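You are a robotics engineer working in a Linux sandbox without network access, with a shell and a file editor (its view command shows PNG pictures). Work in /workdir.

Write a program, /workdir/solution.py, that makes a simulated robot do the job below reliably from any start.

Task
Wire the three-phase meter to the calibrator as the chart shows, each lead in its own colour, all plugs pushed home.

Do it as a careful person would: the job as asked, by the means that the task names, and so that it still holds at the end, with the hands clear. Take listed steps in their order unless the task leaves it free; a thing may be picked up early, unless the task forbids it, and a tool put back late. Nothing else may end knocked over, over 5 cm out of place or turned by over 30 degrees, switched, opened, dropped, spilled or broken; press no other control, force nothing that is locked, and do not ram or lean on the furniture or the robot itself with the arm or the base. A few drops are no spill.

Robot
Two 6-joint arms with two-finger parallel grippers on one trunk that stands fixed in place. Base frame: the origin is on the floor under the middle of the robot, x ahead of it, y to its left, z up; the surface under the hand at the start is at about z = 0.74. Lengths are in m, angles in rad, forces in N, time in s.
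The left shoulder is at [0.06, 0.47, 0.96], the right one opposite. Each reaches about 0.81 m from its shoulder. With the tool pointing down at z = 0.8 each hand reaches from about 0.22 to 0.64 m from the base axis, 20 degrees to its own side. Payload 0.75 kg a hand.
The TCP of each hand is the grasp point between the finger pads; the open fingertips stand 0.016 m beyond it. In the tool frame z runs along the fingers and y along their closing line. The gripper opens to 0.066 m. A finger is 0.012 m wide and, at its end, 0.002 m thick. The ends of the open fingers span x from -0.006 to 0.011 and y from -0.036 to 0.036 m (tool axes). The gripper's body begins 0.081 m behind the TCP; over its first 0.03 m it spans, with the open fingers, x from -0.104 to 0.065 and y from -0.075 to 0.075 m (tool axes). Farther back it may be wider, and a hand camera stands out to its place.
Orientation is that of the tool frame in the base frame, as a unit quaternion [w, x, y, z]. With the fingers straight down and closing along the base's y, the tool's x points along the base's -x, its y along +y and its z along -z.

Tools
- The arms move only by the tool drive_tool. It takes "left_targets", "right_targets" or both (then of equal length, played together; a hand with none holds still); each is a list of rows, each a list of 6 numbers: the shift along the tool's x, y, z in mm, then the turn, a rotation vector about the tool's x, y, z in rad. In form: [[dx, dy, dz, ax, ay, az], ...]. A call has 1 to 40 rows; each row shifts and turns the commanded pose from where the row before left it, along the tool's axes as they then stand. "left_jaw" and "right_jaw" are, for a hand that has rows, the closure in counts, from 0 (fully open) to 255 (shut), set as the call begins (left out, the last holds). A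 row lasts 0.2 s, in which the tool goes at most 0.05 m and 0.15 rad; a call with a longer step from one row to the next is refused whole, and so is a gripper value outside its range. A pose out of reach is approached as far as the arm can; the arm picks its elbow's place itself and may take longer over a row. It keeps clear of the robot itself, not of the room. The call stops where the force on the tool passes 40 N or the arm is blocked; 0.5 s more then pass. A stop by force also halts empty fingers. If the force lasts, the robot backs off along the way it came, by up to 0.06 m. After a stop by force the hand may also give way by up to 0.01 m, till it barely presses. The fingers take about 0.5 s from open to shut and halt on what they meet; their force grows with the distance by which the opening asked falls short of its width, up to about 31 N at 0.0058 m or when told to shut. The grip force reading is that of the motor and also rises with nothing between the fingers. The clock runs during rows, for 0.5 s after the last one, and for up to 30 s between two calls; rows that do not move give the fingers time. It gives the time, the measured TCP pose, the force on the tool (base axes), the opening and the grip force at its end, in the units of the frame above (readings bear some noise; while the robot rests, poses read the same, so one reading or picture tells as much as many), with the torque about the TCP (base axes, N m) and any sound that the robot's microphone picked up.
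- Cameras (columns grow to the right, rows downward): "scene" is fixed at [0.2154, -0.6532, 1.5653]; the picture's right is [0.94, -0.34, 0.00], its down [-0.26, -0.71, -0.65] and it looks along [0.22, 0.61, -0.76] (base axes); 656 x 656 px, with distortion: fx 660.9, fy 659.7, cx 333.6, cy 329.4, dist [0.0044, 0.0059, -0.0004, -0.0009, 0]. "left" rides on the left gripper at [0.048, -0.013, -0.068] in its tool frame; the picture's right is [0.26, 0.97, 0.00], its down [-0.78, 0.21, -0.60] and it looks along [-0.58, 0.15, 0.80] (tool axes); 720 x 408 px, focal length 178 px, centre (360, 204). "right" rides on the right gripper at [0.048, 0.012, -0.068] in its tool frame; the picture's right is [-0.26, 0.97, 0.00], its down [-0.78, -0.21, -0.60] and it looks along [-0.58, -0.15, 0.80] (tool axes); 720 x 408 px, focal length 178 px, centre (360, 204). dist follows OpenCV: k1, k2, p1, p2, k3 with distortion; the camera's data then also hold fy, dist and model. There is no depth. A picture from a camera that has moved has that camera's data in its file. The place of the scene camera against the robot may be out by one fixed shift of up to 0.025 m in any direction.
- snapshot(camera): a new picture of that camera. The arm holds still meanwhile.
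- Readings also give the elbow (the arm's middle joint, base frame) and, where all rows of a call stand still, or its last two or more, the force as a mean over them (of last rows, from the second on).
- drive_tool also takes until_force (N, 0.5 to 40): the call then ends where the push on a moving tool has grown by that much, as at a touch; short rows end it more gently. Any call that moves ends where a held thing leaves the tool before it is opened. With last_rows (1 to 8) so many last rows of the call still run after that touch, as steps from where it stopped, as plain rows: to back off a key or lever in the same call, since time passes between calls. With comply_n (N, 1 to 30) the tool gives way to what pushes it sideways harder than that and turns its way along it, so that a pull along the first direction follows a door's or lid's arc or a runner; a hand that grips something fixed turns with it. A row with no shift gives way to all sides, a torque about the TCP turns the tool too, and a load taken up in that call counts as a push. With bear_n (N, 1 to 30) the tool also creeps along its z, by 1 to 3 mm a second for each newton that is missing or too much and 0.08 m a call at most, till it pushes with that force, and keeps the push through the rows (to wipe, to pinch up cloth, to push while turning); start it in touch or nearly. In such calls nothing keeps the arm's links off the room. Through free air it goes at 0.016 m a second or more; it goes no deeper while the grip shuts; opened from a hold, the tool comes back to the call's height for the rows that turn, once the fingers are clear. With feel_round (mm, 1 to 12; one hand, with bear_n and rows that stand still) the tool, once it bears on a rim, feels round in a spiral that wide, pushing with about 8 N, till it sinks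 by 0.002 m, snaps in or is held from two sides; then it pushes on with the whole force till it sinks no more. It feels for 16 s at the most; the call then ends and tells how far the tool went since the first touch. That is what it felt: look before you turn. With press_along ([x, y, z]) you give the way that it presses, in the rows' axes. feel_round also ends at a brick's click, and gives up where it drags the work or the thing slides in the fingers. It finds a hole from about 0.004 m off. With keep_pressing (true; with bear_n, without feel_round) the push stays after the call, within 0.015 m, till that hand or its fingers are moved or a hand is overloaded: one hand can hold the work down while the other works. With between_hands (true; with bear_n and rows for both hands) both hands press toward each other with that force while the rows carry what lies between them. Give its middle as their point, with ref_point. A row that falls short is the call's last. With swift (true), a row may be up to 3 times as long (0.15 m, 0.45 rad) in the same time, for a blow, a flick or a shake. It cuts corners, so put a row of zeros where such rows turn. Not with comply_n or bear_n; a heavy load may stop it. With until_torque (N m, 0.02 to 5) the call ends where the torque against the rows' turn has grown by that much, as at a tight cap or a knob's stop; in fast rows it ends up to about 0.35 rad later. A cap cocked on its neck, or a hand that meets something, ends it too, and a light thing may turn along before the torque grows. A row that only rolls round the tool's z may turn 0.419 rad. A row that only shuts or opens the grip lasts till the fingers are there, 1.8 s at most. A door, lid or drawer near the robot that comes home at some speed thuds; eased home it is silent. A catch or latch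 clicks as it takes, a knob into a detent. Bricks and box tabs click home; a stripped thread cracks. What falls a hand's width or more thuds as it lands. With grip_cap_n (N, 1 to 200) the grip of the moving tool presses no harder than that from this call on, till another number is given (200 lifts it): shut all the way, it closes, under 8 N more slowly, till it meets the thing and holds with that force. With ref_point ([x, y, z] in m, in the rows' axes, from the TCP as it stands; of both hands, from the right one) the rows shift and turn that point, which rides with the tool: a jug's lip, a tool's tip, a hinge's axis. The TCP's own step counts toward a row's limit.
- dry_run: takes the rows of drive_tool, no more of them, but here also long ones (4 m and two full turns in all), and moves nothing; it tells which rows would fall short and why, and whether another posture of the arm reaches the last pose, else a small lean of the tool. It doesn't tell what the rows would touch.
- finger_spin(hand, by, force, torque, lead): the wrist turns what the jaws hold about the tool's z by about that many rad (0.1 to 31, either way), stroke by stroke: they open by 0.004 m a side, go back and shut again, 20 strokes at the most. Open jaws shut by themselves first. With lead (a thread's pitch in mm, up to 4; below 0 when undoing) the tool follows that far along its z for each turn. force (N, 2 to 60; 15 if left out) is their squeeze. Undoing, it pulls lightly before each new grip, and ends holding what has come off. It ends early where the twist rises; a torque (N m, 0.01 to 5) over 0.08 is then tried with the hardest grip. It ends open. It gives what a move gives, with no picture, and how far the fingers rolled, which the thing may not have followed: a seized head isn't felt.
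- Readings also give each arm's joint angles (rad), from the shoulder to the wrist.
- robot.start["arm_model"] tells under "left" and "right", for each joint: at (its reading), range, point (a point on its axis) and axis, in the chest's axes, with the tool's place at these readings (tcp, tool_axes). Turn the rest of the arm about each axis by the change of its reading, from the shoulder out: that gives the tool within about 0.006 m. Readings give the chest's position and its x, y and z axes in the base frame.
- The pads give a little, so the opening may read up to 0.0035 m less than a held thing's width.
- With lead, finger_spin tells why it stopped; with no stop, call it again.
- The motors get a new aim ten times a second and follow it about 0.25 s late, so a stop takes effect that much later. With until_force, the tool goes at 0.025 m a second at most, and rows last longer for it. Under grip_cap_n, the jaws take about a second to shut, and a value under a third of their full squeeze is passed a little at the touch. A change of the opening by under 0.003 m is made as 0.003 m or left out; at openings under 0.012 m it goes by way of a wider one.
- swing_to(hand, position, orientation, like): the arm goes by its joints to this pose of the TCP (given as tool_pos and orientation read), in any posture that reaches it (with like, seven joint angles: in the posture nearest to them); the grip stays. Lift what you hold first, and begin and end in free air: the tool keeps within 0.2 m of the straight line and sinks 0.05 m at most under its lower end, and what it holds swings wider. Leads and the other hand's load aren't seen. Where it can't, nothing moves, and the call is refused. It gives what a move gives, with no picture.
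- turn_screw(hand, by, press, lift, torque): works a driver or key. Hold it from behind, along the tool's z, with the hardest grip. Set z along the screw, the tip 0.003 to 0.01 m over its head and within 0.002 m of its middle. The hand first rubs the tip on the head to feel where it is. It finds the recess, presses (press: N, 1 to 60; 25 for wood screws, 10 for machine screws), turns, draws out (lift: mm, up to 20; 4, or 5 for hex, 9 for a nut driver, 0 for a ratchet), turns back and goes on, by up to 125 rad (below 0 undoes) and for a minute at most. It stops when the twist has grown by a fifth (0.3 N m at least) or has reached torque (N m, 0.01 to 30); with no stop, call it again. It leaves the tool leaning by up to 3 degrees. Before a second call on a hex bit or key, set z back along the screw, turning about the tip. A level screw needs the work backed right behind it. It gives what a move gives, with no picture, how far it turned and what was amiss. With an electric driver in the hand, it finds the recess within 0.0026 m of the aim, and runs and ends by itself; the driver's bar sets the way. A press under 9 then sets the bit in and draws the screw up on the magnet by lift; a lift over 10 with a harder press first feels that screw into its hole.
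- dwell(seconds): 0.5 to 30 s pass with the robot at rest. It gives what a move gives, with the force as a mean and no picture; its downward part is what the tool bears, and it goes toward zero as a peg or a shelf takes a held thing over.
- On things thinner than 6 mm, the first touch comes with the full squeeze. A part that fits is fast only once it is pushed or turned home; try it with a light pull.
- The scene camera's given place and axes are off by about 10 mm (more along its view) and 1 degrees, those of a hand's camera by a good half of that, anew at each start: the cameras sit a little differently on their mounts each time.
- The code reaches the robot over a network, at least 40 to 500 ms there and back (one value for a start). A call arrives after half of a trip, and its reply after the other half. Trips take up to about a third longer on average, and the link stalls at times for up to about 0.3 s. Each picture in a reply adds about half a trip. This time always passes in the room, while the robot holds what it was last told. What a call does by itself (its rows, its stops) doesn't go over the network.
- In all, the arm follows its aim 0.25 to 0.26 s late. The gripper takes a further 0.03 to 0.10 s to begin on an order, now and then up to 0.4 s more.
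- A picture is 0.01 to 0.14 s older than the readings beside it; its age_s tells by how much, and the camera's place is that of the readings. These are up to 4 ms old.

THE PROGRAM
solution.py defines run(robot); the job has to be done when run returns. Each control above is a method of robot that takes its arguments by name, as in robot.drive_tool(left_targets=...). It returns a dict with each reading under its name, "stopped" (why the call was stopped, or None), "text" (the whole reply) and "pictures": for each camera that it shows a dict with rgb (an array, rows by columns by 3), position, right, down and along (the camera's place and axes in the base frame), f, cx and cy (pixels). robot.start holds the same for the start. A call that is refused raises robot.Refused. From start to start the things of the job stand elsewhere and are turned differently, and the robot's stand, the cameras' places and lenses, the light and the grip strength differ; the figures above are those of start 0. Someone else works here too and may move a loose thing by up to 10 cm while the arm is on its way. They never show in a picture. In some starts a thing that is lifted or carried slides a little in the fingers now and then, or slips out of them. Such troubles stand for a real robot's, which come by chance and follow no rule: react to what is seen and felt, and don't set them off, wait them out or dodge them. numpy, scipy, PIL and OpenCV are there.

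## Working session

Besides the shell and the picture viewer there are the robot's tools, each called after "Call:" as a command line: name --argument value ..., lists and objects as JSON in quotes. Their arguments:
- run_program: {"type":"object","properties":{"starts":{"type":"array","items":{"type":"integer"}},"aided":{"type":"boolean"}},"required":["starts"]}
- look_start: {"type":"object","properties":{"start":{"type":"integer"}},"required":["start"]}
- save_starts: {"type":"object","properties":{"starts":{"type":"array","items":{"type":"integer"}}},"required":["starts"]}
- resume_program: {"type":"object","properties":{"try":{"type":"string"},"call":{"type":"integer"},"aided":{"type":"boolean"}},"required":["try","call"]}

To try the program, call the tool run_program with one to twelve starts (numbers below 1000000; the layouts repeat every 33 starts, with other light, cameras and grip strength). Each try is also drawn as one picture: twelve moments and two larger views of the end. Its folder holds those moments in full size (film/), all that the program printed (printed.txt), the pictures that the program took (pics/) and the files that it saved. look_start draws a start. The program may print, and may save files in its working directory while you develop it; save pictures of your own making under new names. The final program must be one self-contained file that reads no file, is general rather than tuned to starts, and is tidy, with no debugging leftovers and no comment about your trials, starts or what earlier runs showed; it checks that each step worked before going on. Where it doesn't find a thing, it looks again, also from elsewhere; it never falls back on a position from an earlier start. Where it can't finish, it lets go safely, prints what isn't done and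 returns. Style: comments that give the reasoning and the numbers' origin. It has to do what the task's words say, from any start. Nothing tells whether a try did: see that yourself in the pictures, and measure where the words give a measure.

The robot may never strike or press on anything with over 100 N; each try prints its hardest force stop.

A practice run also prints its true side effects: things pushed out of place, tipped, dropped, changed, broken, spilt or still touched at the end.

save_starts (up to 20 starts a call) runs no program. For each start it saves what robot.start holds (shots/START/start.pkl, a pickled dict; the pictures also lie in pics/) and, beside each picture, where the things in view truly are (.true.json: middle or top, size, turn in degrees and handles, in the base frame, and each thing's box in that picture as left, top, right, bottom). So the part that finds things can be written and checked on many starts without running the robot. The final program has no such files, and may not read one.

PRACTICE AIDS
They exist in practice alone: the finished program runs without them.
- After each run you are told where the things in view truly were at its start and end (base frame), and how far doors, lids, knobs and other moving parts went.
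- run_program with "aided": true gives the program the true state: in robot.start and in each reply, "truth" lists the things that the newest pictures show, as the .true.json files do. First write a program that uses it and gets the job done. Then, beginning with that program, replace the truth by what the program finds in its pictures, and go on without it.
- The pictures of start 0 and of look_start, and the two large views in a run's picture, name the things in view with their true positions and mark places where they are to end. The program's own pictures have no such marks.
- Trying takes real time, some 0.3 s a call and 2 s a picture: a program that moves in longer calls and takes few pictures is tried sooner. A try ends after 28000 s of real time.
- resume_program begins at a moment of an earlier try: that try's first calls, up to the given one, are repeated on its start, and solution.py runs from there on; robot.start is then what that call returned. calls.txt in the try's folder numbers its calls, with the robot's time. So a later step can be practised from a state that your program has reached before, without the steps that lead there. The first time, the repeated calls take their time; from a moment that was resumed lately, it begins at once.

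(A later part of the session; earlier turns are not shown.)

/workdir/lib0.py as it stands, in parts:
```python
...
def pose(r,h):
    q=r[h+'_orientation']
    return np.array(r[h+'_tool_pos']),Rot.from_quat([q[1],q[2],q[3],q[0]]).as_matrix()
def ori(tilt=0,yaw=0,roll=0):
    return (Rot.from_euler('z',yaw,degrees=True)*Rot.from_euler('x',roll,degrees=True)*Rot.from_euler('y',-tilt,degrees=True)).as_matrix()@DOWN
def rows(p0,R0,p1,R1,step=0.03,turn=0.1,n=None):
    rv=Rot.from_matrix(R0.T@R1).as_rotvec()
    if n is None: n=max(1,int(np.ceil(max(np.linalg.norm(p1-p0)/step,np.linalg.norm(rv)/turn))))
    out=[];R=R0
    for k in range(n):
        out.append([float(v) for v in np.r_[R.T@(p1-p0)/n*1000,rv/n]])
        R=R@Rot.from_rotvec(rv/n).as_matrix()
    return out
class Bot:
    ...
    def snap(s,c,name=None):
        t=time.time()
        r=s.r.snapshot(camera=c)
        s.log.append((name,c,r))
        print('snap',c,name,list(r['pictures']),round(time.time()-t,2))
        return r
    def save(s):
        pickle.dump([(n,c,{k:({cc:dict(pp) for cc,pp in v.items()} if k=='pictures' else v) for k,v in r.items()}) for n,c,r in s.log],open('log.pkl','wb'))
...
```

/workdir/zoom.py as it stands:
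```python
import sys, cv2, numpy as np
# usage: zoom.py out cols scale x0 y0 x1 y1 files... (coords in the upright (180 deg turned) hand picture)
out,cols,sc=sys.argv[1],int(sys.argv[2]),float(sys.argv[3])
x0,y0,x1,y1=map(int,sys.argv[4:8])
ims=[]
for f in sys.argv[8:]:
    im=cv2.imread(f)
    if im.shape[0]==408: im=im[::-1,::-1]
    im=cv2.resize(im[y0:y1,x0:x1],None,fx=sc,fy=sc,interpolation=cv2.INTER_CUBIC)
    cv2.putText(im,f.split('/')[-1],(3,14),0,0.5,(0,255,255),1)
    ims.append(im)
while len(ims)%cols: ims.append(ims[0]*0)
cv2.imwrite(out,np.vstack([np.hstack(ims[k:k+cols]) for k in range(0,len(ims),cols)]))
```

```bash
cd /workdir && sed -n 23,70p runs/004_start0/printed.txt | cut -c1-210; cd runs/004_start0/pics; ls *.png | tr '\n' ' '; F=$(ls *_right.png | tail -8); python3 /workdir/zoom.py /workdir/tmp/a.png 4 1.8 250 130 470 350 $F
```

```text
go right [ 0.46 -0.34  0.85] err mm [ 1.1  5.8 -6.1] deg [0.4515 0.8869 0.0796] F [2.5, 1.3, -1.4] w 0.027 None t 20.5 [] 1.44
go right [ 0.552 -0.339  0.8  ] err mm [-3.   5.7 -0.9] deg [ 0.6038  0.5481 -0.1262] F [-2.4, -1.1, 0.9] w 0.027 None t 21.9 [] 1.02
   settle err [ 3.  -5.7  0.9] [-0.6038 -0.5481  0.1262]
go right [ 0.555  -0.3447  0.8009] err mm [-1.3  5.6 -1.5] deg [0.6348 0.5147 0.3454] F [-0.4, -0.2, 1.1] w 0.027 None t 22.7 [] 0.58
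   settle err [-1.7  0.1  0.6] [-0.0332  0.0359 -0.4712]
go right [ 0.5533 -0.3446  0.8015] err mm [-0.3  5.  -2.5] deg [0.7108 0.3622 0.5913] F [1.9, 0.4, 0.2] w 0.027 None t 23.5 [] 1.48
   settle err [-1.   0.6  1. ] [-0.073   0.1487 -0.2455]
go right [ 0.5523 -0.344   0.8025] err mm [-1.2  2.4 -4.7] deg [0.458  0.6607 0.0751] F [0.5, 0.6, -0.1] w 0.027 None t 24.3 [] 0.7
   settle err [0.9 2.6 2.2] [ 0.259  -0.3028  0.5112]
go right [ 0.5532 -0.3414  0.8047] err mm [-2.2  0.7 -6.7] deg [ 0.5546  0.9649 -0.4845] F [2.1, 1.0, -0.4] w 0.027 None t 25.1 [] 0.68
snap right pre ['right'] 1.12
go right [ 0.5532 -0.3414  0.7827] err mm [-1.4  3.8  0.3] deg [ 0.737   0.3028 -0.2192] F [-1.8, -1.0, 0.9] w 0.027 None t 26.1 [] 0.68
   settle err [ 0.2 -1.4 -5. ] [-0.737  -0.3028  0.2192]
go right [ 0.5534 -0.3428  0.7777] err mm [0.2 5.  2.7] deg [1.1079 0.1382 0.3141] F [-0.2, -0.1, 1.1] w 0.027 None t 26.9 [] 0.55
   settle err [-1.6 -1.2 -2.4] [-0.372   0.1687 -0.5313]
go right [ 0.5518 -0.344   0.7753] err mm [2.1 3.2 3.9] deg [ 1.0559 -0.3806 -0.0436] F [0.7, 0.0, 0.5] w 0.027 None t 27.8 [] 0.73
   settle err [-1.9  1.8 -1.2] [0.0532 0.5072 0.3585]
go right [ 0.5499 -0.3422  0.7741] err mm [1.4 1.4 3.1] deg [ 0.8166 -0.0771 -0.6794] F [-0.7, 0.0, 0.8] w 0.027 None t 28.6 [] 1.29
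   settle err [0.7 1.8 0.8] [ 0.2391 -0.3028  0.6241]
go right [ 0.5506 -0.3404  0.7749] err mm [1.4 2.3 2.5] deg [ 0.9544 -0.2139 -0.7673] F [0.8, 1.0, 0.6] w 0.027 None t 29.5 [] 0.71
snap right pre2 ['right'] 0.85
go right [ 0.5506 -0.3404  0.7649] err mm [2.4 3.5 7.7] deg [ 0.697  -0.5072  0.0065] F [-1.4, -0.7, 5.8] w 0.0266 None t 30.4 [] 0.87
   settle err [-1.  -2.1 -4.6] [-0.697   0.5072 -0.0065]
go right [ 0.5496 -0.3425  0.7603] err mm [3.  2.8 7.1] deg [ 1.0554 -0.7891 -0.0465] F [-0.6, -2.0, 5.5] w 0.0268 None t 31.2 [] 1.37
   settle err [-0.6  0.7  0.6] [-0.3586  0.2816  0.0532]
go right [ 0.549  -0.3418  0.7609] err mm [2.3 1.3 4.1] deg [ 1.1879 -0.5994 -0.1424] F [-0.2, -0.3, 3.6] w 0.027 None t 32.0 [] 1.76
snap right pre3 ['right'] 0.97
snap scene pre3 ['scene'] 1.67
go right [ 0.549  -0.3418  0.7609] err mm [ 2.5 -1.1  4.1] deg [ 0.7036  0.1898 -0.6905] F [-2.3, -1.8, 8.7] w 0.0119 None t 33.7 [] 2.95
snap right grip ['right'] 1.08
   T {'name': 'yellow lead', 'centre': [0.434, -0.325, 0.751], 'corners': [[0.34, -0.319, 0.75], [0.34, -0.331, 0.75], [0.531, -0.34, 0.754], [0.53, -0.311, 0.754]], 'top_z': 0.754}
   T {'name': 'yellow plug', 'centre': [0.56, -0.311, 0.754], 'size': [0.013, 0.013, 0.059], 'yaw': -90.0, 'tilt': 90, 'foot_top_z': [0.748, 0.761]}
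   T {'name': 'yellow plug', 'centre': [0.56, -0.34, 0.754], 'size': [0.013, 0.013, 0.059], 'yaw': -91.0, 'tilt': 90, 'foot_top_z': [0.748, 0.761]}
go right [ 0.539  -0.3418  0.8009] err mm [-1.2  0.4 -7.4] deg [ 0.6838  1.     -0.5778] F [3.1, 1.6, -2.1] w 0.0119 None t 34.8 [] 2.63
snap right lift ['right'] 1.05
   T {'name': 'yellow lead', 'centre': [0.428, -0.325, 0.758], 'corners': [[0.338, -0.311, 0.75], [0.341, -0.333, 0.75], [0.517, -0.339, 0.783], [0.53, -0.311, 0.754]], 'top_z': 0.783}
   T {'name': 'yellow plug', 'centre': [0.56, -0.311, 0.754], 'size': [0.013, 0.013, 0.059], 'yaw': -90.0, 'tilt': 90, 'foot_top_z': [0.748, 0.761]}
   T {'name': 'yellow plug', 'centre': [0.546, -0.339, 0.783], 'size': [0.013, 0.013, 0.059], 'yaw': -90.0, 'tilt': 89, 'foot_top_z': [0.776, 0.79]}
go right [ 0.45  -0.339  0.82 ] err mm [-1.5  1.7 -4.3] deg [ 0.4913  0.8869 -0.1461] F [3.0, 0.4, -0.4] w 0.0119 None t 36.3 [] 3.49
snap right back ['right'] 1.06
   T {'name': 'yellow lead', 'centre': [0.394, -0.334, 0.765], 'corners': [[0.327, -0.312, 0.751], [0.332, -0.378, 0.765], [0.526, -0.313, 0.754], [0.526, -0.313, 0.754]], 'top_z': 0.806}
   T {'name': 'yellow plug', 'centre': [0.456, -0.335, 0.805], 'size': [0.013, 0.013, 0.059], 'yaw': -90.0, 'tilt': 89, 'foot_top_z': [0.798, 0.812]}
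go right [ 0.46  -0.198  0.8  ] err mm [-3.3  0.2  0.8] deg [0.4116 0.1898 0.3053] F [-2.0, -1.6, 1.0] w 0.0119 None t 38.1 [] 3.53
snap right front ['right'] 1.52
   T {'name': 'yellow lead', 'centre': [0.399, -0.274, 0.761], 'corners': [[0.389, -0.205, 0.782], [0.33, -0.312, 0.751], [0.514, -0.309, 0.754], [0.435, -0.194, 0.789]], 'top_z': 0.789}
   T {'name': 'yellow plug', 'centre': [0.543, -0.312, 0.754], 'size': [0.013, 0.013, 0.059], 'yaw': -97.0, 'tilt': 90, 'foot_top_z': [0.748, 0.761]}
   T {'name': 'yellow plug', 'centre': [0.464, -0.194, 0.789], 'size': [0.013, 0.013, 0.059], 'yaw': -90.0, 'tilt': 90, 'foot_top_z': [0.782, 0.796]}
go right [ 0.478 -0.198  0.797] err mm [-3.5  0.9  1.6] deg [ 0.4713  0.1898 -0.0333] F [-2.7, -1.8, -0.4] w 0.0119 None t 39.0 [] 1.55
000_left.png 000_right.png 000_scene.png 003_left.png 006_left.png 008_left.png 010_left.png 012_left.png 016_right.png 018_right.png 020_right.png 023_right.png 025_right.png 033_right.png 040_right.png 044_right.png 045_scene.png 047_right.png 049_right.png 051_right.png 054_right.png 060_right.png 061_scene.png 
```

View /workdir/tmp/a.png

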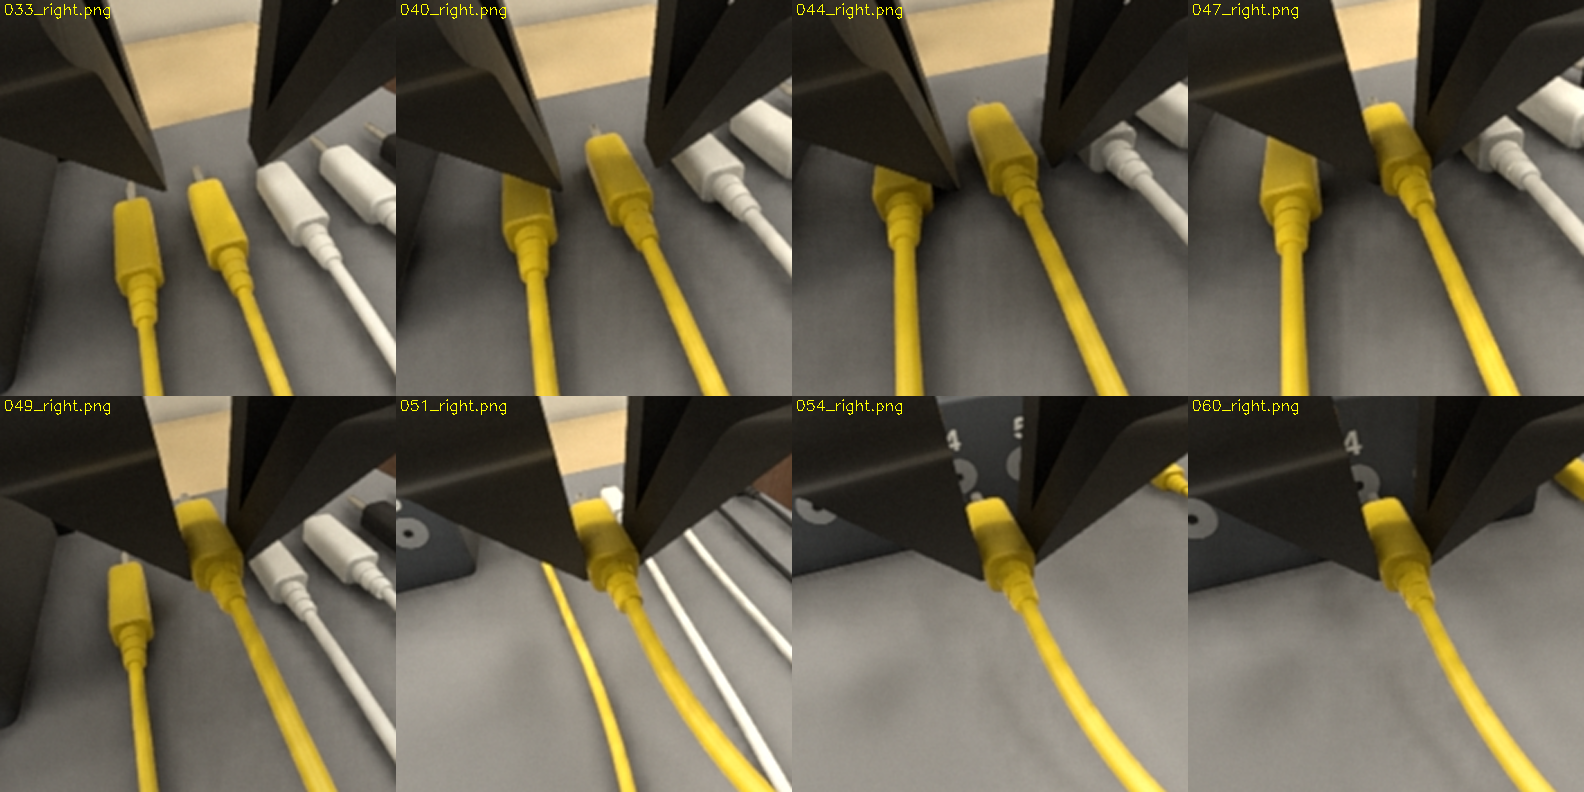

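```bash
cd /workdir && cat >> lib0.py <<'E'
class Arm:
    def __init__(s,m):
        k=[0,1,3,4,5,6]
        s.at=np.array(m['at'])[k]; s.pt=np.array(m['point'])[k]+[0,0,0.96]
        s.ax=np.array(m['axis'])[k]; s.ax/=np.linalg.norm(s.ax,axis=1)[:,None]
        s.tcp=np.array(m['tcp'])+[0,0,0.96]; s.R=Rot.from_matrix(np.array(m['tool_axes']).T).as_matrix()
    def fk(s,q):
        R=np.eye(3);t=np.zeros(3);A=[];P=[]
        for i in range(6):
            A.append(R@s.ax[i]);P.append(R@s.pt[i]+t)
            Q=Rot.from_rotvec(s.ax[i]*(q[i]-s.at[i])).as_matrix()
            t=t+R@(s.pt[i]-Q@s.pt[i]);R=R@Q
        p=R@s.tcp+t;A=np.array(A);P=np.array(P)
        return p,R@s.R,np.vstack([np.cross(A,p-P).T,A.T])
    def ik(s,p,R,q):
        q=np.array(q,float)
        for _ in range(30):
            p0,R0,J=s.fk(q)
            e=np.r_[p-p0,Rot.from_matrix(R@R0.T).as_rotvec()]
            if np.abs(e).max()<1e-7:break
            d=np.linalg.solve(J.T@J+1e-6*np.eye(6),J.T@e); q+=d/max(1,np.abs(d).max()/0.3)
        return q
def joints(r,h): return np.array(r[h+'_joint angles'])[[0,1,3,4,5,6]]
E
cat lib0.py > solution.py; cat >> solution.py <<'E'
def run(robot):
    b=Bot(robot); h='right'
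    A=Arm(robot.start['arm_model'][h]); L=[]
    def go(p,R,tag,rw=None,**kw):
        p0,R0=b.cmd[h]; p=np.array(p,float)
        r=robot.drive_tool(right_targets=rows(p0,R0,p,R,**kw) if rw is None else rw)
        b.cmd[h]=(p,R); show(r,tag)
    def show(r,tag):
        p,R=b.cmd[h]
        q=joints(r,h); qc=A.ik(p,R,q); pm,Rm=pose(r,h)
        print(f'{tag:8s}',r['time_s'],'cmd',np.round((p-P)*1000,1),'meas',np.round((pm-P)*1000,1),'dq',np.round((q-qc)*1000,1),'q',q,'F',r[h+'_wrist_force'])
        L.append((tag,p,R,r['time_s'],pm,Rm,q,qc,r[h+'_wrist_force'],r[h+'_wrist_torque']))
    P=np.array([0.47,-0.15,0.80]);R=ori(15)
    go(P+[-0.04,0,0.03],R,'far')
    go(P,R,'at')
    for k in range(4): go(P,R,'zero')
    for k in range(3): show(robot.dwell(seconds=1),'dwell')
    for ax in range(3):
        e=np.eye(3)[ax]*0.001
        for s in (1,2,3,4,6,8,10,8,6,4,3,2,1,0,-2,-4,0):
            go(P+s*e,R,'xyz'[ax]+str(s))
    pickle.dump(L,open('L.pkl','wb'))
E
```

```text
(no output)
```

Call:
run_program --starts '[0,5]'

```text
start 0: the program ran to its end; ended at 52 s after 60 calls; force stops 0; side effects: none; picture: runs/005_start0/film.png
truly, at the start (base frame, m): red lead middle [0.433, 0.241, 0.751]; red plug middle [0.559, 0.255, 0.754], turned -90.0 degrees; red plug middle [0.559, 0.227, 0.754], turned -90.0 degrees; yellow lead middle [0.434, -0.325, 0.751]; yellow plug middle [0.56, -0.311, 0.754], turned -90.0 degrees; yellow plug middle [0.56, -0.339, 0.754], turned -90.0 degrees; blue lead middle [0.433, 0.297, 0.751]; blue plug middle [0.559, 0.311, 0.754], turned -90.0 degrees; blue plug middle [0.559, 0.283, 0.754], turned -90.0 degrees; black lead middle [0.434, -0.437, 0.751]; black plug middle [0.56, -0.423, 0.754],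 turned -90.0 degrees; black plug middle [0.56, -0.451, 0.754], turned -90.0 degrees; green lead middle [0.433, 0.185, 0.751]; green plug middle [0.559, 0.199, 0.754], turned -90.0 degrees; green plug middle [0.559, 0.171, 0.754], turned -90.0 degrees; white lead middle [0.434, -0.381, 0.751]
truly, at the end (base frame, m): red lead middle [0.433, 0.241, 0.751]; red plug middle [0.559, 0.255, 0.754], turned -90.0 degrees; red plug middle [0.559, 0.227, 0.754], turned -90.0 degrees; yellow lead middle [0.434, -0.325, 0.751]; yellow plug middle [0.56, -0.311, 0.754], turned -90.0 degrees; yellow plug middle [0.56, -0.339, 0.754], turned -90.0 degrees; blue lead middle [0.433, 0.297, 0.751]; blue plug middle [0.559, 0.311, 0.754], turned -90.0 degrees; blue plug middle [0.559, 0.283, 0.754], turned -90.0 degrees; black lead middle [0.434, -0.437, 0.751]; black plug middle [0.56, -0.423, 0.754], turned -90.0 degrees; black plug middle [0.56, -0.451, 0.754], turned -90.0 degrees; green lead middle [0.433, 0.185, 0.751]; green plug middle [0.559, 0.199, 0.754], turned -90.0 degrees; green plug middle [0.559, 0.171, 0.754], turned -90.0 degrees; white lead middle [0.434, -0.381, 0.751]
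726  0.674  1.497 -0.232  0.805  0.874] F [-0.9, -2.5, -0.2]
z2       39.8 cmd [0. 0. 2.] meas [-1.9 -2.  -6. ] dq [-2.9 16.  -1.9  9.3  2.2 -6.3] q [ 0.726  0.674  1.497 -0.232  0.805  0.874] F [-0.3, -0.8, -1.4]
z3       40.6 cmd [0. 0. 3.] meas [-2.2 -2.3 -5.8] dq [-2.9 17.9 -1.5  8.8  3.  -5.6] q [ 0.726  0.674  1.497 -0.232  0.808  0.874] F [0.6, 0.3, -1.8]
z4       41.4 cmd [0. 0. 4.] meas [-2.6 -2.4 -5.7] dq [-2.9 17.7 -1.1  8.3  2.8 -4.8] q [ 0.726  0.672  1.497 -0.232  0.81   0.874] F [0.8, -0.3, -1.3]
z6       42.2 cmd [0. 0. 6.] meas [-2.9 -2.5 -4.5] dq [-2.9 19.4 -0.3  9.3  1.4 -3.3] q [ 0.726  0.67   1.497 -0.23   0.813  0.874] F [0.7, 0.3, -0.9]
z8       43.0 cmd [0. 0. 8.] meas [-2.8 -2.6 -2.9] dq [-2.9 20.1  0.6  8.2 -1.1 -1.8] q [ 0.726  0.667  1.497 -0.23   0.815  0.874] F [1.2, 1.4, -1.6]
z10      43.8 cmd [ 0.  0. 10.] meas [-2.8 -2.4 -1.2] dq [-2.9 19.8  1.6  7.2 -1.6 -0.3] q [ 0.726  0.663  1.497 -0.23   0.819  0.874] F [2.0, -0.2, -2.0]
z8       44.6 cmd [0. 0. 8.] meas [-2.6 -2.  -0.9] dq [-2.9 16.1  0.6  8.2  2.9 -1.8] q [ 0.726  0.663  1.497 -0.23   0.819  0.874] F [1.4, 1.4, -0.5]
z6       45.4 cmd [0. 0. 6.] meas [-2.  -1.5 -0.6] dq [-2.9 12.4 -0.3  9.3  3.4 -3.3] q [ 0.726  0.663  1.497 -0.23   0.815  0.874] F [0.6, 0.2, -0.2]
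z4       46.2 cmd [0. 0. 4.] meas [-1.2 -0.8 -0.3] dq [-0.9  8.7 -1.1 10.3  2.8 -4.8] q [ 0.728  0.663  1.497 -0.23   0.81   0.874] F [0.2, 1.1, -0.5]
z3       47.0 cmd [0. 0. 3.] meas [-1.  -0.2 -0.2] dq [-0.9  6.9 -2.5 10.8  1.  -5.6] q [ 0.728  0.663  1.496 -0.23   0.806  0.874] F [0.3, 0.7, -0.5]
z2       47.8 cmd [0. 0. 2.] meas [-1.  -0.2 -0.2] dq [-0.9  5.  -2.9 11.3  3.2 -6.3] q [ 0.728  0.663  1.496 -0.23   0.806  0.874] F [-0.6, -0.1, 0.0]
z1       48.6 cmd [0. 0. 1.] meas [-1.  -0.1 -0.1] dq [-0.9  3.1 -3.3 11.9  5.4 -7.1] q [ 0.728  0.663  1.496 -0.23   0.806  0.874] F [-0.5, -1.3, 0.2]
z0       49.4 cmd [0. 0. 0.] meas [-0.7  0.2  0. ] dq [-0.9  1.2 -3.7 12.4  6.6 -7.8] q [ 0.728  0.663  1.496 -0.23   0.805  0.874] F [-1.4, -1.4, 0.8]
z-2      50.2 cmd [ 0.  0. -2.] meas [-0.2  0.8  0.3] dq [-0.9 -2.6 -4.4 13.5  9.  -9.3] q [ 0.728  0.663  1.496 -0.23   0.803  0.874] F [-2.1, -1.0, 0.8]
z-4      51.0 cmd [ 0.  0. -4.] meas [ 0.4  1.2 -1.4] dq [ -0.9  -2.4  -5.1  12.5   6.4 -10.9] q [ 0.728  0.667  1.496 -0.232  0.796  0.874] F [-1.3, -2.0, 0.9]
z0       51.8 cmd [0. 0. 0.] meas [ 0.2  0.9 -1.5] dq [-0.9  5.2 -3.7 10.4 -0.4 -7.8] q [ 0.728  0.667  1.496 -0.232  0.798  0.874] F [0.3, 0.1, 0.7]

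start 5: the program ran to its end; ended at 59 s after 60 calls; force stops 0; side effects: none; picture: runs/005_start5/film.png
truly, at the start (base frame, m): red lead middle [0.433, 0.341, 0.751]; red plug middle [0.559, 0.355, 0.754], turned -90.0 degrees; red plug middle [0.559, 0.327, 0.754], turned -90.0 degrees; yellow lead middle [0.434, -0.225, 0.751]; yellow plug middle [0.56, -0.211, 0.754], turned -90.0 degrees; yellow plug middle [0.56, -0.239, 0.754], turned -90.0 degrees; blue lead middle [0.433, 0.397, 0.751]; blue plug middle [0.559, 0.411, 0.754], turned -90.0 degrees; blue plug middle [0.559, 0.383, 0.754], turned -90.0 degrees; black lead middle [0.434, -0.337, 0.751]; black plug middle [0.56, -0.323, 0.754], turned -90.0 degrees; black plug middle [0.56, -0.351, 0.754], turned -90.0 degrees; green lead middle [0.433, 0.285, 0.751]; green plug middle [0.559, 0.299, 0.754], turned -90.0 degrees; green plug middle [0.559, 0.271, 0.754], turned -90.0 degrees; white lead middle [0.434, -0.281, 0.751]
truly, at the end (base frame, m): red lead middle [0.433, 0.341, 0.751]; red plug middle [0.559, 0.355, 0.754], turned -90.0 degrees; red plug middle [0.559, 0.327, 0.754], turned -90.0 degrees; yellow lead middle [0.434, -0.225, 0.751]; yellow plug middle [0.56, -0.211, 0.754], turned -90.0 degrees; yellow plug middle [0.56, -0.239, 0.754], turned -90.0 degrees; blue lead middle [0.433, 0.397, 0.751]; blue plug middle [0.559, 0.411, 0.754], turned -90.0 degrees; blue plug middle [0.559, 0.383, 0.754], turned -90.0 degrees; black lead middle [0.434, -0.337, 0.751]; black plug middle [0.56, -0.323, 0.754], turned -90.0 degrees; black plug middle [0.56, -0.351, 0.754], turned -90.0 degrees; green lead middle [0.433, 0.285, 0.751]; green plug middle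 [0.559, 0.299, 0.754], turned -90.0 degrees; green plug middle [0.559, 0.271, 0.754], turned -90.0 degrees; white lead middle [0.434, -0.281, 0.751]
 [ 0.726  0.674  1.504 -0.229  0.798  0.876] F [0.8, 0.3, -0.9]
z2       45.0 cmd [0. 0. 2.] meas [-3.1 -2.1 -7.4] dq [-2.9 16.1  5.1 12.2 -3.7 -4.3] q [ 0.726  0.674  1.504 -0.229  0.799  0.876] F [0.8, 0.5, -1.4]
z3       45.9 cmd [0. 0. 3.] meas [-3.3 -2.2 -7.2] dq [-2.9 18.   4.5 11.7 -3.9 -3.6] q [ 0.726  0.674  1.503 -0.229  0.801  0.876] F [1.1, 0.5, -2.0]
z4       46.8 cmd [0. 0. 4.] meas [-4.3 -2.9 -7.2] dq [-2.9 17.8  4.9 11.2 -1.1 -2.8] q [ 0.726  0.672  1.503 -0.229  0.806  0.876] F [-0.4, -1.4, -2.4]
z6       47.7 cmd [0. 0. 6.] meas [-4.6 -3.2 -6.7] dq [-2.9 21.6  3.7 12.1  1.5 -1.3] q [ 0.726  0.672  1.501 -0.227  0.813  0.876] F [0.1, -0.7, -1.5]
z8       48.6 cmd [0. 0. 8.] meas [-4.4 -2.9 -4.4] dq [-2.9 21.2  4.6 11.1 -1.  -1.8] q [ 0.726  0.668  1.501 -0.227  0.815  0.874] F [1.2, 0.4, -1.2]
z10      49.5 cmd [ 0.  0. 10.] meas [-4.3 -3.  -2.1] dq [-2.9 19.9  5.6 12.1 -0.5 -0.4] q [ 0.726  0.663  1.501 -0.225  0.82   0.874] F [0.1, 0.0, -1.8]
z8       50.7 cmd [0. 0. 8.] meas [-4.  -2.6 -1.7] dq [-0.9 16.2  2.6 13.1  3.  -1.8] q [ 0.728  0.663  1.499 -0.225  0.819  0.874] F [1.3, 0.7, -1.7]
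z6       51.6 cmd [0. 0. 6.] meas [-3.3 -1.9 -1.4] dq [-0.9 12.6  1.7 14.1  3.5 -3.3] q [ 0.728  0.663  1.499 -0.225  0.815  0.874] F [0.6, 0.1, -1.9]
z4       52.5 cmd [0. 0. 4.] meas [-2.9 -1.2 -1.1] dq [-0.9  8.8  0.9 15.2  4.9 -4.8] q [ 0.728  0.663  1.499 -0.225  0.812  0.874] F [0.0, 1.3, -1.4]
z3       53.4 cmd [0. 0. 3.] meas [-2.2 -0.3 -0.9] dq [-0.9  5.   0.5 15.7  1.1 -5.6] q [ 0.728  0.661  1.499 -0.225  0.806  0.874] F [1.3, 0.7, -0.1]
z2       54.3 cmd [0. 0. 2.] meas [-2.  -0.1 -0.8] dq [-0.9  3.1  0.1 16.2  3.3 -6.3] q [ 0.728  0.661  1.499 -0.225  0.806  0.874] F [0.4, 0.2, 1.0]
z1       55.1 cmd [0. 0. 1.] meas [-1.8  0.2 -0.7] dq [-0.9  1.2 -0.3 16.7  4.5 -7.1] q [ 0.728  0.661  1.499 -0.225  0.805  0.874] F [-0.6, -0.4, -0.3]
z0       56.0 cmd [0. 0. 0.] meas [-0.9  1.  -0.4] dq [-0.9 -0.7 -0.7 15.3 -0.3 -7.9] q [ 0.728  0.661  1.499 -0.227  0.798  0.874] F [0.6, 0.0, -0.5]
z-2      57.0 cmd [ 0.  0. -2.] meas [-0.6  1.2 -0.3] dq [-0.9 -4.5 -1.4 14.3  2.1 -9.4] q [ 0.728  0.661  1.499 -0.229  0.796  0.874] F [1.1, 0.2, 0.6]
z-4      57.9 cmd [ 0.  0. -4.] meas [-0.1  1.5 -0.2] dq [ -0.9  -8.3  -2.1  15.4   2.5 -10.9] q [ 0.728  0.661  1.499 -0.229  0.792  0.874] F [-0.9, -0.9, 1.4]
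z0       58.8 cmd [0. 0. 0.] meas [-0.5  1.  -0.4] dq [-0.9 -0.7 -0.7 13.3 -2.3 -5.9] q [ 0.728  0.661  1.499 -0.229  0.796  0.876] F [-0.2, 0.1, -0.8]
```

```bash
cd /workdir; cut -c1-112 runs/005_start0/printed.txt | head -46; ls -la --time-style=full-iso runs/005_start*/ | grep -E "printed|solution|film.png"
```

```text
far      2.2 cmd [-40.   0.  30.] meas [-40.5   3.1  35.7] dq [  3.  -10.5  -2.3  10.9   0.9 -10.2] q [ 0.791  0
at       3.2 cmd [0. 0. 0.] meas [-2.2  0.4  0.5] dq [ 2.1 -1.8  1.3  6.4  6.6 -0.8] q [ 0.731  0.66   1.501 -0.
zero     4.0 cmd [0. 0. 0.] meas [-1.6  1.1  0.2] dq [ 2.1 -0.8 -2.7  8.4  6.6 -0.8] q [ 0.731  0.661  1.497 -0.
zero     4.8 cmd [0. 0. 0.] meas [-1.5  1.2  0.3] dq [ 2.1 -0.8 -2.7  8.4  6.6 -0.8] q [ 0.731  0.661  1.497 -0.
zero     5.6 cmd [0. 0. 0.] meas [-1.3  1.3  0.3] dq [ 1.1 -0.8 -2.7  8.4  4.6 -0.8] q [ 0.73   0.661  1.497 -0.
zero     6.4 cmd [0. 0. 0.] meas [-1.2  1.3  0.4] dq [ 1.1 -0.8 -3.7  8.4  4.6 -1.8] q [ 0.73   0.661  1.496 -0.
dwell    8.0 cmd [0. 0. 0.] meas [-1.1  1.7  0.5] dq [ 1.1  1.2 -3.7  8.4  4.6 -1.8] q [ 0.73   0.663  1.496 -0.
dwell    9.5 cmd [0. 0. 0.] meas [-0.9  1.8  0.5] dq [ 1.1  1.2 -5.7  8.4  4.6 -1.8] q [ 0.73   0.663  1.494 -0.
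dwell    11.1 cmd [0. 0. 0.] meas [-0.8  2.   0.6] dq [ 1.1  1.2 -5.7  8.4  4.6 -1.8] q [ 0.73   0.663  1.494 -0
x1       11.9 cmd [1. 0. 0.] meas [-0.8  2.1  0.2] dq [ 2.5  1.1 -1.7  7.6  3.  -1.6] q [ 0.73   0.665  1.494 -0
x2       12.7 cmd [2. 0. 0.] meas [ 0.   2.  -0.4] dq [ 3.8  1.  -0.6  8.9  1.4 -1.4] q [ 0.73   0.667  1.491 -0
x3       13.5 cmd [3. 0. 0.] meas [0.4 2.5 0.1] dq [ 5.2 -1.1  1.5  8.1  1.8 -1.2] q [ 0.73   0.667  1.489 -0.23
x4       14.3 cmd [4. 0. 0.] meas [1.8 1.9 0.7] dq [ 2.6 -3.2  1.6  9.3  1.1 -2. ] q [ 0.726  0.667  1.485 -0.23
x6       15.1 cmd [6. 0. 0.] meas [3.3 2.4 0.4] dq [ 3.3 -2.5  1.9  8.8  1.8 -1.6] q [ 0.724  0.672  1.477 -0.22
x8       15.9 cmd [8. 0. 0.] meas [4.6 1.9 0.6] dq [ 5.  -4.8  6.2  9.3  0.4 -0.3] q [ 0.723  0.674  1.473 -0.22
x10      16.7 cmd [10.  0.  0.] meas [7.1 1.9 1.2] dq [ 3.7 -4.2  4.6  9.7 -0.  -0.9] q [ 0.719  0.679  1.463 -0
x8       17.5 cmd [8. 0. 0.] meas [7.2 1.9 1.2] dq [ 1.   0.2 -3.8 11.3  3.4 -5.3] q [ 0.719  0.679  1.463 -0.22
x6       18.3 cmd [6. 0. 0.] meas [7.1 1.7 0.3] dq [-1.7  4.5 -9.1 12.8  1.8 -9.6] q [ 0.719  0.679  1.466 -0.22
x4       19.1 cmd [4. 0. 0.] meas [ 5.6  0.3 -1.8] dq [ -4.4   8.8 -10.4  12.3   3.1 -13. ] q [ 0.719  0.679  1.
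x3       19.9 cmd [3. 0. 0.] meas [ 4.9  0.3 -2.1] dq [ -5.8  10.9 -12.5  13.1   4.8 -13.2] q [ 0.719  0.679  1.
x2       20.6 cmd [2. 0. 0.] meas [ 3.7 -0.5 -3. ] dq [ -5.2  11.  -13.6  11.9   4.4 -13.4] q [ 0.721  0.677  1.
x1       21.4 cmd [1. 0. 0.] meas [ 3.   0.  -3.3] dq [ -4.5  13.1 -15.7  12.6   6.  -13.6] q [ 0.723  0.677  1.
x0       22.2 cmd [0. 0. 0.] meas [ 1.8 -0.8 -5. ] dq [ -5.9  15.2 -12.7  12.4   4.6 -14.8] q [ 0.723  0.677  1.
x-2      23.1 cmd [-2.  0.  0.] meas [-1.1 -1.  -7.1] dq [ -5.7  19.4 -11.8  11.9   3.9 -13.3] q [ 0.726  0.677 
x-4      23.8 cmd [-4.  0.  0.] meas [-3.2 -2.  -8. ] dq [ -6.5  20.6 -11.8  11.5   6.  -14.7] q [ 0.728  0.674 
x0       24.6 cmd [0. 0. 0.] meas [-3.6 -1.8 -7.9] dq [-0.9 12.2  4.3  8.4 -0.4 -3.8] q [ 0.728  0.674  1.504 -0
y1       25.4 cmd [0. 1. 0.] meas [-3.  -1.1 -6.9] dq [-2.5 10.3  4.9  8.3  0.6 -5. ] q [ 0.728  0.674  1.501 -0
y2       26.2 cmd [0. 2. 0.] meas [-2.1 -0.8 -6. ] dq [-2.   8.5  4.6  8.3  0.6 -6.1] q [ 0.73   0.674  1.497 -0
y3       27.0 cmd [0. 3. 0.] meas [-1.8 -0.5 -5.3] dq [-3.6  6.6  7.2  8.2  0.6 -7.3] q [ 0.73   0.674  1.496 -0
y4       27.8 cmd [0. 4. 0.] meas [-1.6  0.9 -4.2] dq [-4.1  4.7  5.9  8.2 -0.4 -8.4] q [ 0.731  0.674  1.491 -0
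y6       28.6 cmd [0. 6. 0.] meas [-0.8  2.7 -2.5] dq [ -5.2   0.8   7.3   8.    1.5 -10.7] q [ 0.733  0.674  1.
y8       29.5 cmd [0. 8. 0.] meas [-0.5  5.2 -0.5] dq [ -4.2  -3.    7.7   7.9   0.4 -12.9] q [ 0.737  0.674  1.
y10      30.3 cmd [ 0. 10.  0.] meas [0.3 7.4 1.6] dq [ -6.2  -6.9   7.2   7.8   1.3 -12.1] q [ 0.738  0.674  1.
y8       31.1 cmd [0. 8. 0.] meas [0.6 7.8 1.9] dq [-3.2 -3.  -2.3  7.9  5.4 -9.9] q [ 0.738  0.674  1.468 -0.23
y6       31.9 cmd [0. 6. 0.] meas [0.8 8.4 1.7] dq [-0.2  1.8 -9.7  8.   6.5 -7.7] q [ 0.738  0.675  1.468 -0.23
y4       32.7 cmd [0. 4. 0.] meas [-0.3  7.4  0. ] dq [  2.9   5.7 -12.1   8.2   5.6  -5.4] q [ 0.738  0.675  1.
y3       33.5 cmd [0. 3. 0.] meas [-0.9  7.1 -0.8] dq [  4.4   7.6 -11.8   8.2   5.6  -4.3] q [ 0.738  0.675  1.
y2       34.3 cmd [0. 2. 0.] meas [-0.1  6.1 -1.2] dq [  5.    8.5 -14.4   8.3   3.6  -3.1] q [ 0.737  0.674  1.
y1       35.0 cmd [0. 1. 0.] meas [-1.5  3.6 -3.2] dq [ 4.5 10.3 -9.1  8.3  4.6 -2. ] q [ 0.735  0.674  1.487 -0
y0       35.9 cmd [0. 0. 0.] meas [-1.5  3.5 -3.3] dq [  4.1  12.2 -12.7   8.4   6.6  -1.8] q [ 0.733  0.674  1.
y-2      36.6 cmd [ 0. -2.  0.] meas [-2.   1.5 -4.7] dq [  5.2  16.  -14.9   8.5   8.6  -1.5] q [ 0.731  0.674 
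y-4      37.4 cmd [ 0. -4.  0.] meas [-1.5 -1.5 -6.5] dq [  3.3  19.7 -15.1   8.6   7.6  -3.1] q [ 0.726  0.674 
y0       38.2 cmd [0. 0. 0.] meas [-1.6 -1.7 -6.4] dq [-2.9 12.2 -0.7  8.4  0.6 -7.8] q [ 0.726  0.674  1.499 -0
z1       39.0 cmd [0. 0. 1.] meas [-1.9 -2.  -6.2] dq [-2.9 14.1 -2.3  9.9  4.4 -7.1] q [ 0.726  0.674  1.497 -0
z2       39.8 cmd [0. 0. 2.] meas [-1.9 -2.  -6. ] dq [-2.9 16.  -1.9  9.3  2.2 -6.3] q [ 0.726  0.674  1.497 -0
z3       40.6 cmd [0. 0. 3.] meas [-2.2 -2.3 -5.8] dq [-2.9 17.9 -1.5  8.8  3.  -5.6] q [ 0.726  0.674  1.497 -0
-rw-r--r-- 1 agent agent 964376 1970-01-01 00:00:00.000000000 +0000 film.png
-rw-r--r-- 1 agent agent   9201 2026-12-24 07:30:29.257549582 +0000 printed.txt
-rw-r--r-- 1 agent agent   4438 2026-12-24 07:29:42.511448527 +0000 solution.py
-rw-r--r-- 1 agent agent 860300 1970-01-01 00:00:00.000000000 +0000 film.png
-rw-r--r-- 1 agent agent   9194 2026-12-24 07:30:34.462899435 +0000 printed.txt
-rw-r--r-- 1 agent agent   4438 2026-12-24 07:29:44.042179532 +0000 solution.py
```

```bash
cd /workdir
cat lib0.py > solution.py; cat >> solution.py <<'E'
def tr(r,name='yellow plug'):
    print('   T',[(t['centre'],t['yaw'],t['tilt']) for t in r.get('truth',[]) if name in t['name']])
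def run(robot):
    b=Bot(robot); b.cmd=pickle.load(open('/workdir/runs/004_start0/cmd.pkl','rb'))
    h='right'
    p,R=b.cmd[h]
    b.go(h,p+[-0.008,0.004,0.001]); 
    b.go(h,p+[0.004,0.004,0.001],step=0.004); tr(b.snap(h))
    for k in range(2,9):
        r=b.go(h,p+[0.004*k,0.004,0.001],step=0.004); print([l for l in r['text'].split('\n') if not l.startswith(('left','right','chest','time'))]); tr(b.snap(h))
    pickle.dump(b.cmd,open('cmd.pkl','wb'))
    b.save()
E
```

```text
(no output)
```

Call:
resume_program --try "004_start0" --call 55 --aided true

```text
start 0: the program ran to its end; ended at 53 s after 17 calls; force stops 0; side effects: cal yellow lead b is still touched; picture: runs/006_start0/film.png
truly, at the start (base frame, m): red lead middle [0.433, 0.241, 0.751]; red plug middle [0.559, 0.255, 0.754], turned -90.0 degrees; red plug middle [0.559, 0.227, 0.754], turned -90.0 degrees; yellow lead middle [0.434, -0.325, 0.751]; yellow plug middle [0.56, -0.311, 0.754], turned -90.0 degrees; yellow plug middle [0.56, -0.339, 0.754], turned -90.0 degrees; blue lead middle [0.433, 0.297, 0.751]; blue plug middle [0.559, 0.311, 0.754], turned -90.0 degrees; blue plug middle [0.559, 0.283, 0.754], turned -90.0 degrees; black lead middle [0.434, -0.437, 0.751]; black plug middle [0.56, -0.423, 0.754], turned -90.0 degrees; black plug middle [0.56, -0.451, 0.754], turned -90.0 degrees; green lead middle [0.433, 0.185, 0.751]; green plug middle [0.559, 0.199, 0.754], turned -90.0 degrees; green plug middle [0.559, 0.171, 0.754], turned -90.0 degrees; white lead middle [0.434, -0.381, 0.751]
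truly, at the end (base frame, m): red lead middle [0.433, 0.241, 0.751]; red plug middle [0.559, 0.255, 0.754], turned -90.0 degrees; red plug middle [0.559, 0.227, 0.754], turned -90.0 degrees; yellow lead middle [0.413, -0.26, 0.76]; yellow plug middle [0.542, -0.313, 0.754], turned -102.0 degrees; yellow plug middle [0.507, -0.191, 0.784], turned -90.0 degrees; blue lead middle [0.433, 0.297, 0.751]; blue plug middle [0.559, 0.311, 0.754], turned -90.0 degrees; blue plug middle [0.559, 0.283, 0.754], turned -90.0 degrees; black lead middle [0.434, -0.437, 0.751]; black plug middle [0.56, -0.423, 0.754], turned -90.0 degrees; black plug middle [0.56, -0.451, 0.754], turned -90.0 degrees; green lead middle [0.433, 0.185, 0.751]; green plug middle [0.559, 0.199, 0.754], turned -90.0 degrees; green plug middle [0.559, 0.171, 0.754], turned -90.0 degrees; white lead middle [0.434, -0.381, 0.751]
go right [ 0.4707 -0.1997  0.7976] err mm [ 0.  -1.  -6.2] deg [-0.2598  0.8356  0.1814] F [3.5, 2.1, -1.9] w 0.0119 None t 43.4 [] 2.36
go right [ 0.4827 -0.1997  0.7976] err mm [-4.2  2.8  1.4] deg [0.4549 0.3605 0.0773] F [-2.7, -1.9, 0.8] w 0.0119 None t 44.8 [] 3.52
snap right None ['right'] 1.53
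   T [([0.542, -0.312, 0.754], -99.0, 90), ([0.486, -0.193, 0.787], -90.0, 90)]
go right [ 0.4867 -0.1997  0.7976] err mm [-4.2  3.2  2.1] deg [0.5677 0.36   0.0973] F [-2.9, -2.0, 0.4] w 0.0119 None t 45.9 [] 2.1
[]
snap right None ['right'] 1.03
   T [([0.542, -0.312, 0.754], -99.0, 90), ([0.49, -0.193, 0.788], -90.0, 90)]
go right [ 0.4907 -0.1997  0.7976] err mm [-4.4  2.6  1.6] deg [0.5677 0.36   0.0973] F [-2.9, -2.0, 0.1] w 0.0119 None t 47.0 [] 2.45
[]
snap right None ['right'] 0.97
   T [([0.542, -0.312, 0.754], -99.0, 90), ([0.494, -0.193, 0.788], -90.0, 90)]
go right [ 0.4947 -0.1997  0.7976] err mm [-6.4  3.2 -0. ] deg [0.4361 0.6064 0.1894] F [-3.6, -2.0, 0.1] w 0.0119 None t 48.2 [] 2.0
[]
snap right None ['right'] 1.57
   T [([0.542, -0.312, 0.754], -100.0, 90), ([0.496, -0.193, 0.786], -90.0, 89)]
go right [ 0.4987 -0.1997  0.7976] err mm [-8.   5.2 -1.4] deg [0.3973 0.8334 0.414 ] F [-4.5, -1.3, -0.4] w 0.0119 None t 49.3 [] 2.31
[]
snap right None ['right'] 1.08
   T [([0.542, -0.312, 0.754], -100.0, 90), ([0.498, -0.191, 0.785], -90.0, 89)]
go right [ 0.5027 -0.1997  0.7976] err mm [-9.7  5.5 -1.5] deg [0.265  0.9474 0.5064] F [-5.0, -2.9, 0.9] w 0.0119 None t 50.2 [] 2.25
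[]
snap right None ['right'] 1.07
   T [([0.542, -0.312, 0.754], -100.0, 90), ([0.5, -0.191, 0.784], -90.0, 89)]
go right [ 0.5067 -0.1997  0.7976] err mm [-8.6  5.3 -1.7] deg [0.1721 0.9473 0.3735] F [-5.2, -1.9, -0.2] w 0.0119 None t 51.4 [] 2.57
[]
snap right None ['right'] 1.19
   T [([0.542, -0.313, 0.754], -102.0, 90), ([0.505, -0.191, 0.784], -90.0, 89)]
go right [ 0.5107 -0.1997  0.7976] err mm [-11.1   5.9  -1.4] deg [0.1939 1.3046 0.2593] F [-10.8, -4.1, 4.1] w 0.0119 None t 52.5 [] 2.39
[]
snap right None ['right'] 1.02
   T [([0.542, -0.313, 0.754], -102.0, 90), ([0.507, -0.191, 0.784], -90.0, 89)]
```

```bash
cd /workdir && tail -3 runs/006_start0/calls.txt; cat lib0.py > solution.py; cat >> solution.py <<'E'
def tr(r,name='yellow plug'):
    print('   T',[(t['centre'],t['yaw'],t['tilt']) for t in r.get('truth',[]) if name in t['name']][-1:])
def extra(r):
    x=[l for l in r['text'].split('\n') if not l.startswith(('left','right','chest','time'))]
    if x: print(x)
def run(robot):
    b=Bot(robot); b.cmd=pickle.load(open('/workdir/runs/006_start0/cmd.pkl','rb'))
    h='right'
    p,R=b.cmd[h]
    for k in range(1,10):
        r=b.go(h,p+[0.005*k,0.0,0.0],step=0.005); extra(r); tr(b.snap(h))
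        if r['stopped']: break
    b.snap('scene')
    r=b.go(h,p+[-0.004,0.0,0.0],step=0.01); extra(r); tr(b.snap(h))
    r=b.go(h,p+[-0.012,0.0,0.0],step=0.01); extra(r); tr(b.snap(h))
    r=b.go(h,p+[-0.020,0.0,0.0],step=0.01); extra(r); tr(b.snap(h))
    r=b.go(h,p+[-0.028,0.0,0.0],step=0.01); extra(r); tr(b.snap(h))
    r=b.go(h,p+[-0.036,0.0,0.0],step=0.01); extra(r); tr(b.snap(h))
    pickle.dump(b.cmd,open('cmd.pkl','wb'))
    b.save()
E
sed -i "s/print('snap',c,name,list(r\['pictures'\]),round(time.time()-t,2))/pass/" solution.py lib0.py
```

```text
70 51.5 s snapshot
71 52.5 s drive_tool
72 52.6 s snapshot
```

Call:
resume_program --try "006_start0" --call 72 --aided true

```text
start 0: the program ran to its end; ended at 65 s after 23 calls; force stops 1, the hardest at 40 N; side effects: cal yellow lead b is still touched; picture: runs/007_start0/film.png
truly, at the start (base frame, m): red lead middle [0.433, 0.241, 0.751]; red plug middle [0.559, 0.255, 0.754], turned -90.0 degrees; red plug middle [0.559, 0.227, 0.754], turned -90.0 degrees; yellow lead middle [0.434, -0.325, 0.751]; yellow plug middle [0.56, -0.311, 0.754], turned -90.0 degrees; yellow plug middle [0.56, -0.339, 0.754], turned -90.0 degrees; blue lead middle [0.433, 0.297, 0.751]; blue plug middle [0.559, 0.311, 0.754], turned -90.0 degrees; blue plug middle [0.559, 0.283, 0.754], turned -90.0 degrees; black lead middle [0.434, -0.437, 0.751]; black plug middle [0.56, -0.423, 0.754], turned -90.0 degrees; black plug middle [0.56, -0.451, 0.754], turned -90.0 degrees; green lead middle [0.433, 0.185, 0.751]; green plug middle [0.559, 0.199, 0.754], turned -90.0 degrees; green plug middle [0.559, 0.171, 0.754], turned -90.0 degrees; white lead middle [0.434, -0.381, 0.751]
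truly, at the end (base frame, m): red lead middle [0.433, 0.241, 0.751]; red plug middle [0.559, 0.255, 0.754], turned -90.0 degrees; red plug middle [0.559, 0.227, 0.754], turned -90.0 degrees; yellow lead middle [0.395, -0.263, 0.758]; yellow plug middle [0.542, -0.313, 0.754], turned -105.0 degrees; yellow plug middle [0.445, -0.191, 0.783], turned -91.0 degrees; blue lead middle [0.433, 0.297, 0.751]; blue plug middle [0.559, 0.311, 0.754], turned -90.0 degrees; blue plug middle [0.559, 0.283, 0.754], turned -90.0 degrees; black lead middle [0.434, -0.437, 0.751]; black plug middle [0.56, -0.423, 0.754], turned -90.0 degrees; black plug middle [0.56, -0.451, 0.754], turned -90.0 degrees; green lead middle [0.433, 0.185, 0.751]; green plug middle [0.559, 0.199, 0.754], turned -90.0 degrees; green plug middle [0.559, 0.171, 0.754], turned -90.0 degrees; white lead middle [0.434, -0.381, 0.751]
301] F [-15.3, -6.8, 6.4] w 0.0119 None t 53.6 [] 3.61
   T [([0.508, -0.19, 0.784], -90.0, 89)]
go right [ 0.5207 -0.1997  0.7976] err mm [-18.6   6.7  -2.7] deg [-0.2006  2.1176  0.5344] F [-19.7, -8.2, 8.5] w 0.0119 None t 54.7 [] 2.28
   T [([0.509, -0.19, 0.784], -91.0, 90)]
go right [ 0.5257 -0.1997  0.7976] err mm [-22.9   6.7  -3.7] deg [-0.5372  2.6851  0.472 ] F [-25.2, -11.8, 12.6] w 0.0119 None t 55.9 [] 2.08
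   T [([0.509, -0.19, 0.783], -91.0, 92)]
go right [ 0.5307 -0.1997  0.7976] err mm [-27.4   7.1  -4.2] deg [-0.8928  3.2708  0.5225] F [-31.1, -12.8, 17.0] w 0.0119 None t 57.0 [] 1.9
   T [([0.509, -0.19, 0.783], -91.0, 93)]
go right [ 0.5357 -0.1997  0.7976] err mm [-29.7   7.2  -5.9] deg [-1.1357  3.7423  0.5933] F [-32.3, -14.2, 16.6] w 0.0121 None t 58.1 [] 2.35
   T [([0.509, -0.19, 0.783], -91.0, 93)]
go right [ 0.5407 -0.1997  0.7976] err mm [-33.5   6.7  -6.1] deg [-1.4936  3.971   0.6453] F [-0.4, 0.3, 4.8] w 0.0119 stopped in row 2 (right hand): the force on the tool passed its limit at 40 N (the readings are from after the stop); the commanded pose is now the measured one t 59.2 [] 2.77
['stops so far: 1, the hardest at 40 N', 'stopped in row 2 (right hand): the force on the tool passed its limit at 40 N (the readings are from after the stop); the commanded pose is now the measured one']
   T [([0.509, -0.19, 0.783], -91.0, 92)]
go right [ 0.5067 -0.1997  0.7976] err mm [-31.8   4.6 -10.1] deg [-1.7187  4.3123  0.6039] F [2.2, 1.5, -1.3] w 0.0119 None t 60.8 [] 3.42
['stops so far: 1, the hardest at 40 N']
   T [([0.477, -0.192, 0.779], -90.0, 91)]
go right [ 0.4987 -0.1997  0.7976] err mm [-31.9   4.4  -8.9] deg [-1.699   4.1982  0.4915] F [3.7, 2.7, -1.4] w 0.0119 None t 61.8 [] 1.73
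['stops so far: 1, the hardest at 40 N']
   T [([0.469, -0.192, 0.78], -91.0, 91)]
go right [ 0.4907 -0.1997  0.7976] err mm [-31.5   5.2  -8.5] deg [-1.7187  4.3123  0.6039] F [3.1, 2.1, -2.2] w 0.0119 None t 62.7 [] 1.49
['stops so far: 1, the hardest at 40 N']
   T [([0.461, -0.191, 0.781], -90.0, 91)]
go right [ 0.4827 -0.1997  0.7976] err mm [-31.2   4.9  -7.6] deg [-1.699   4.1982  0.4915] F [3.1, 2.1, -1.7] w 0.0119 None t 63.6 [] 1.54
['stops so far: 1, the hardest at 40 N']
   T [([0.453, -0.192, 0.781], -91.0, 91)]
go right [ 0.4747 -0.1997  0.7976] err mm [-30.7   5.3  -6.2] deg [-1.699   4.1982  0.4915] F [3.5, 1.9, -1.9] w 0.0119 None t 64.5 [] 1.63
['stops so far: 1, the hardest at 40 N']
   T [([0.446, -0.191, 0.783], -91.0, 91)]
```

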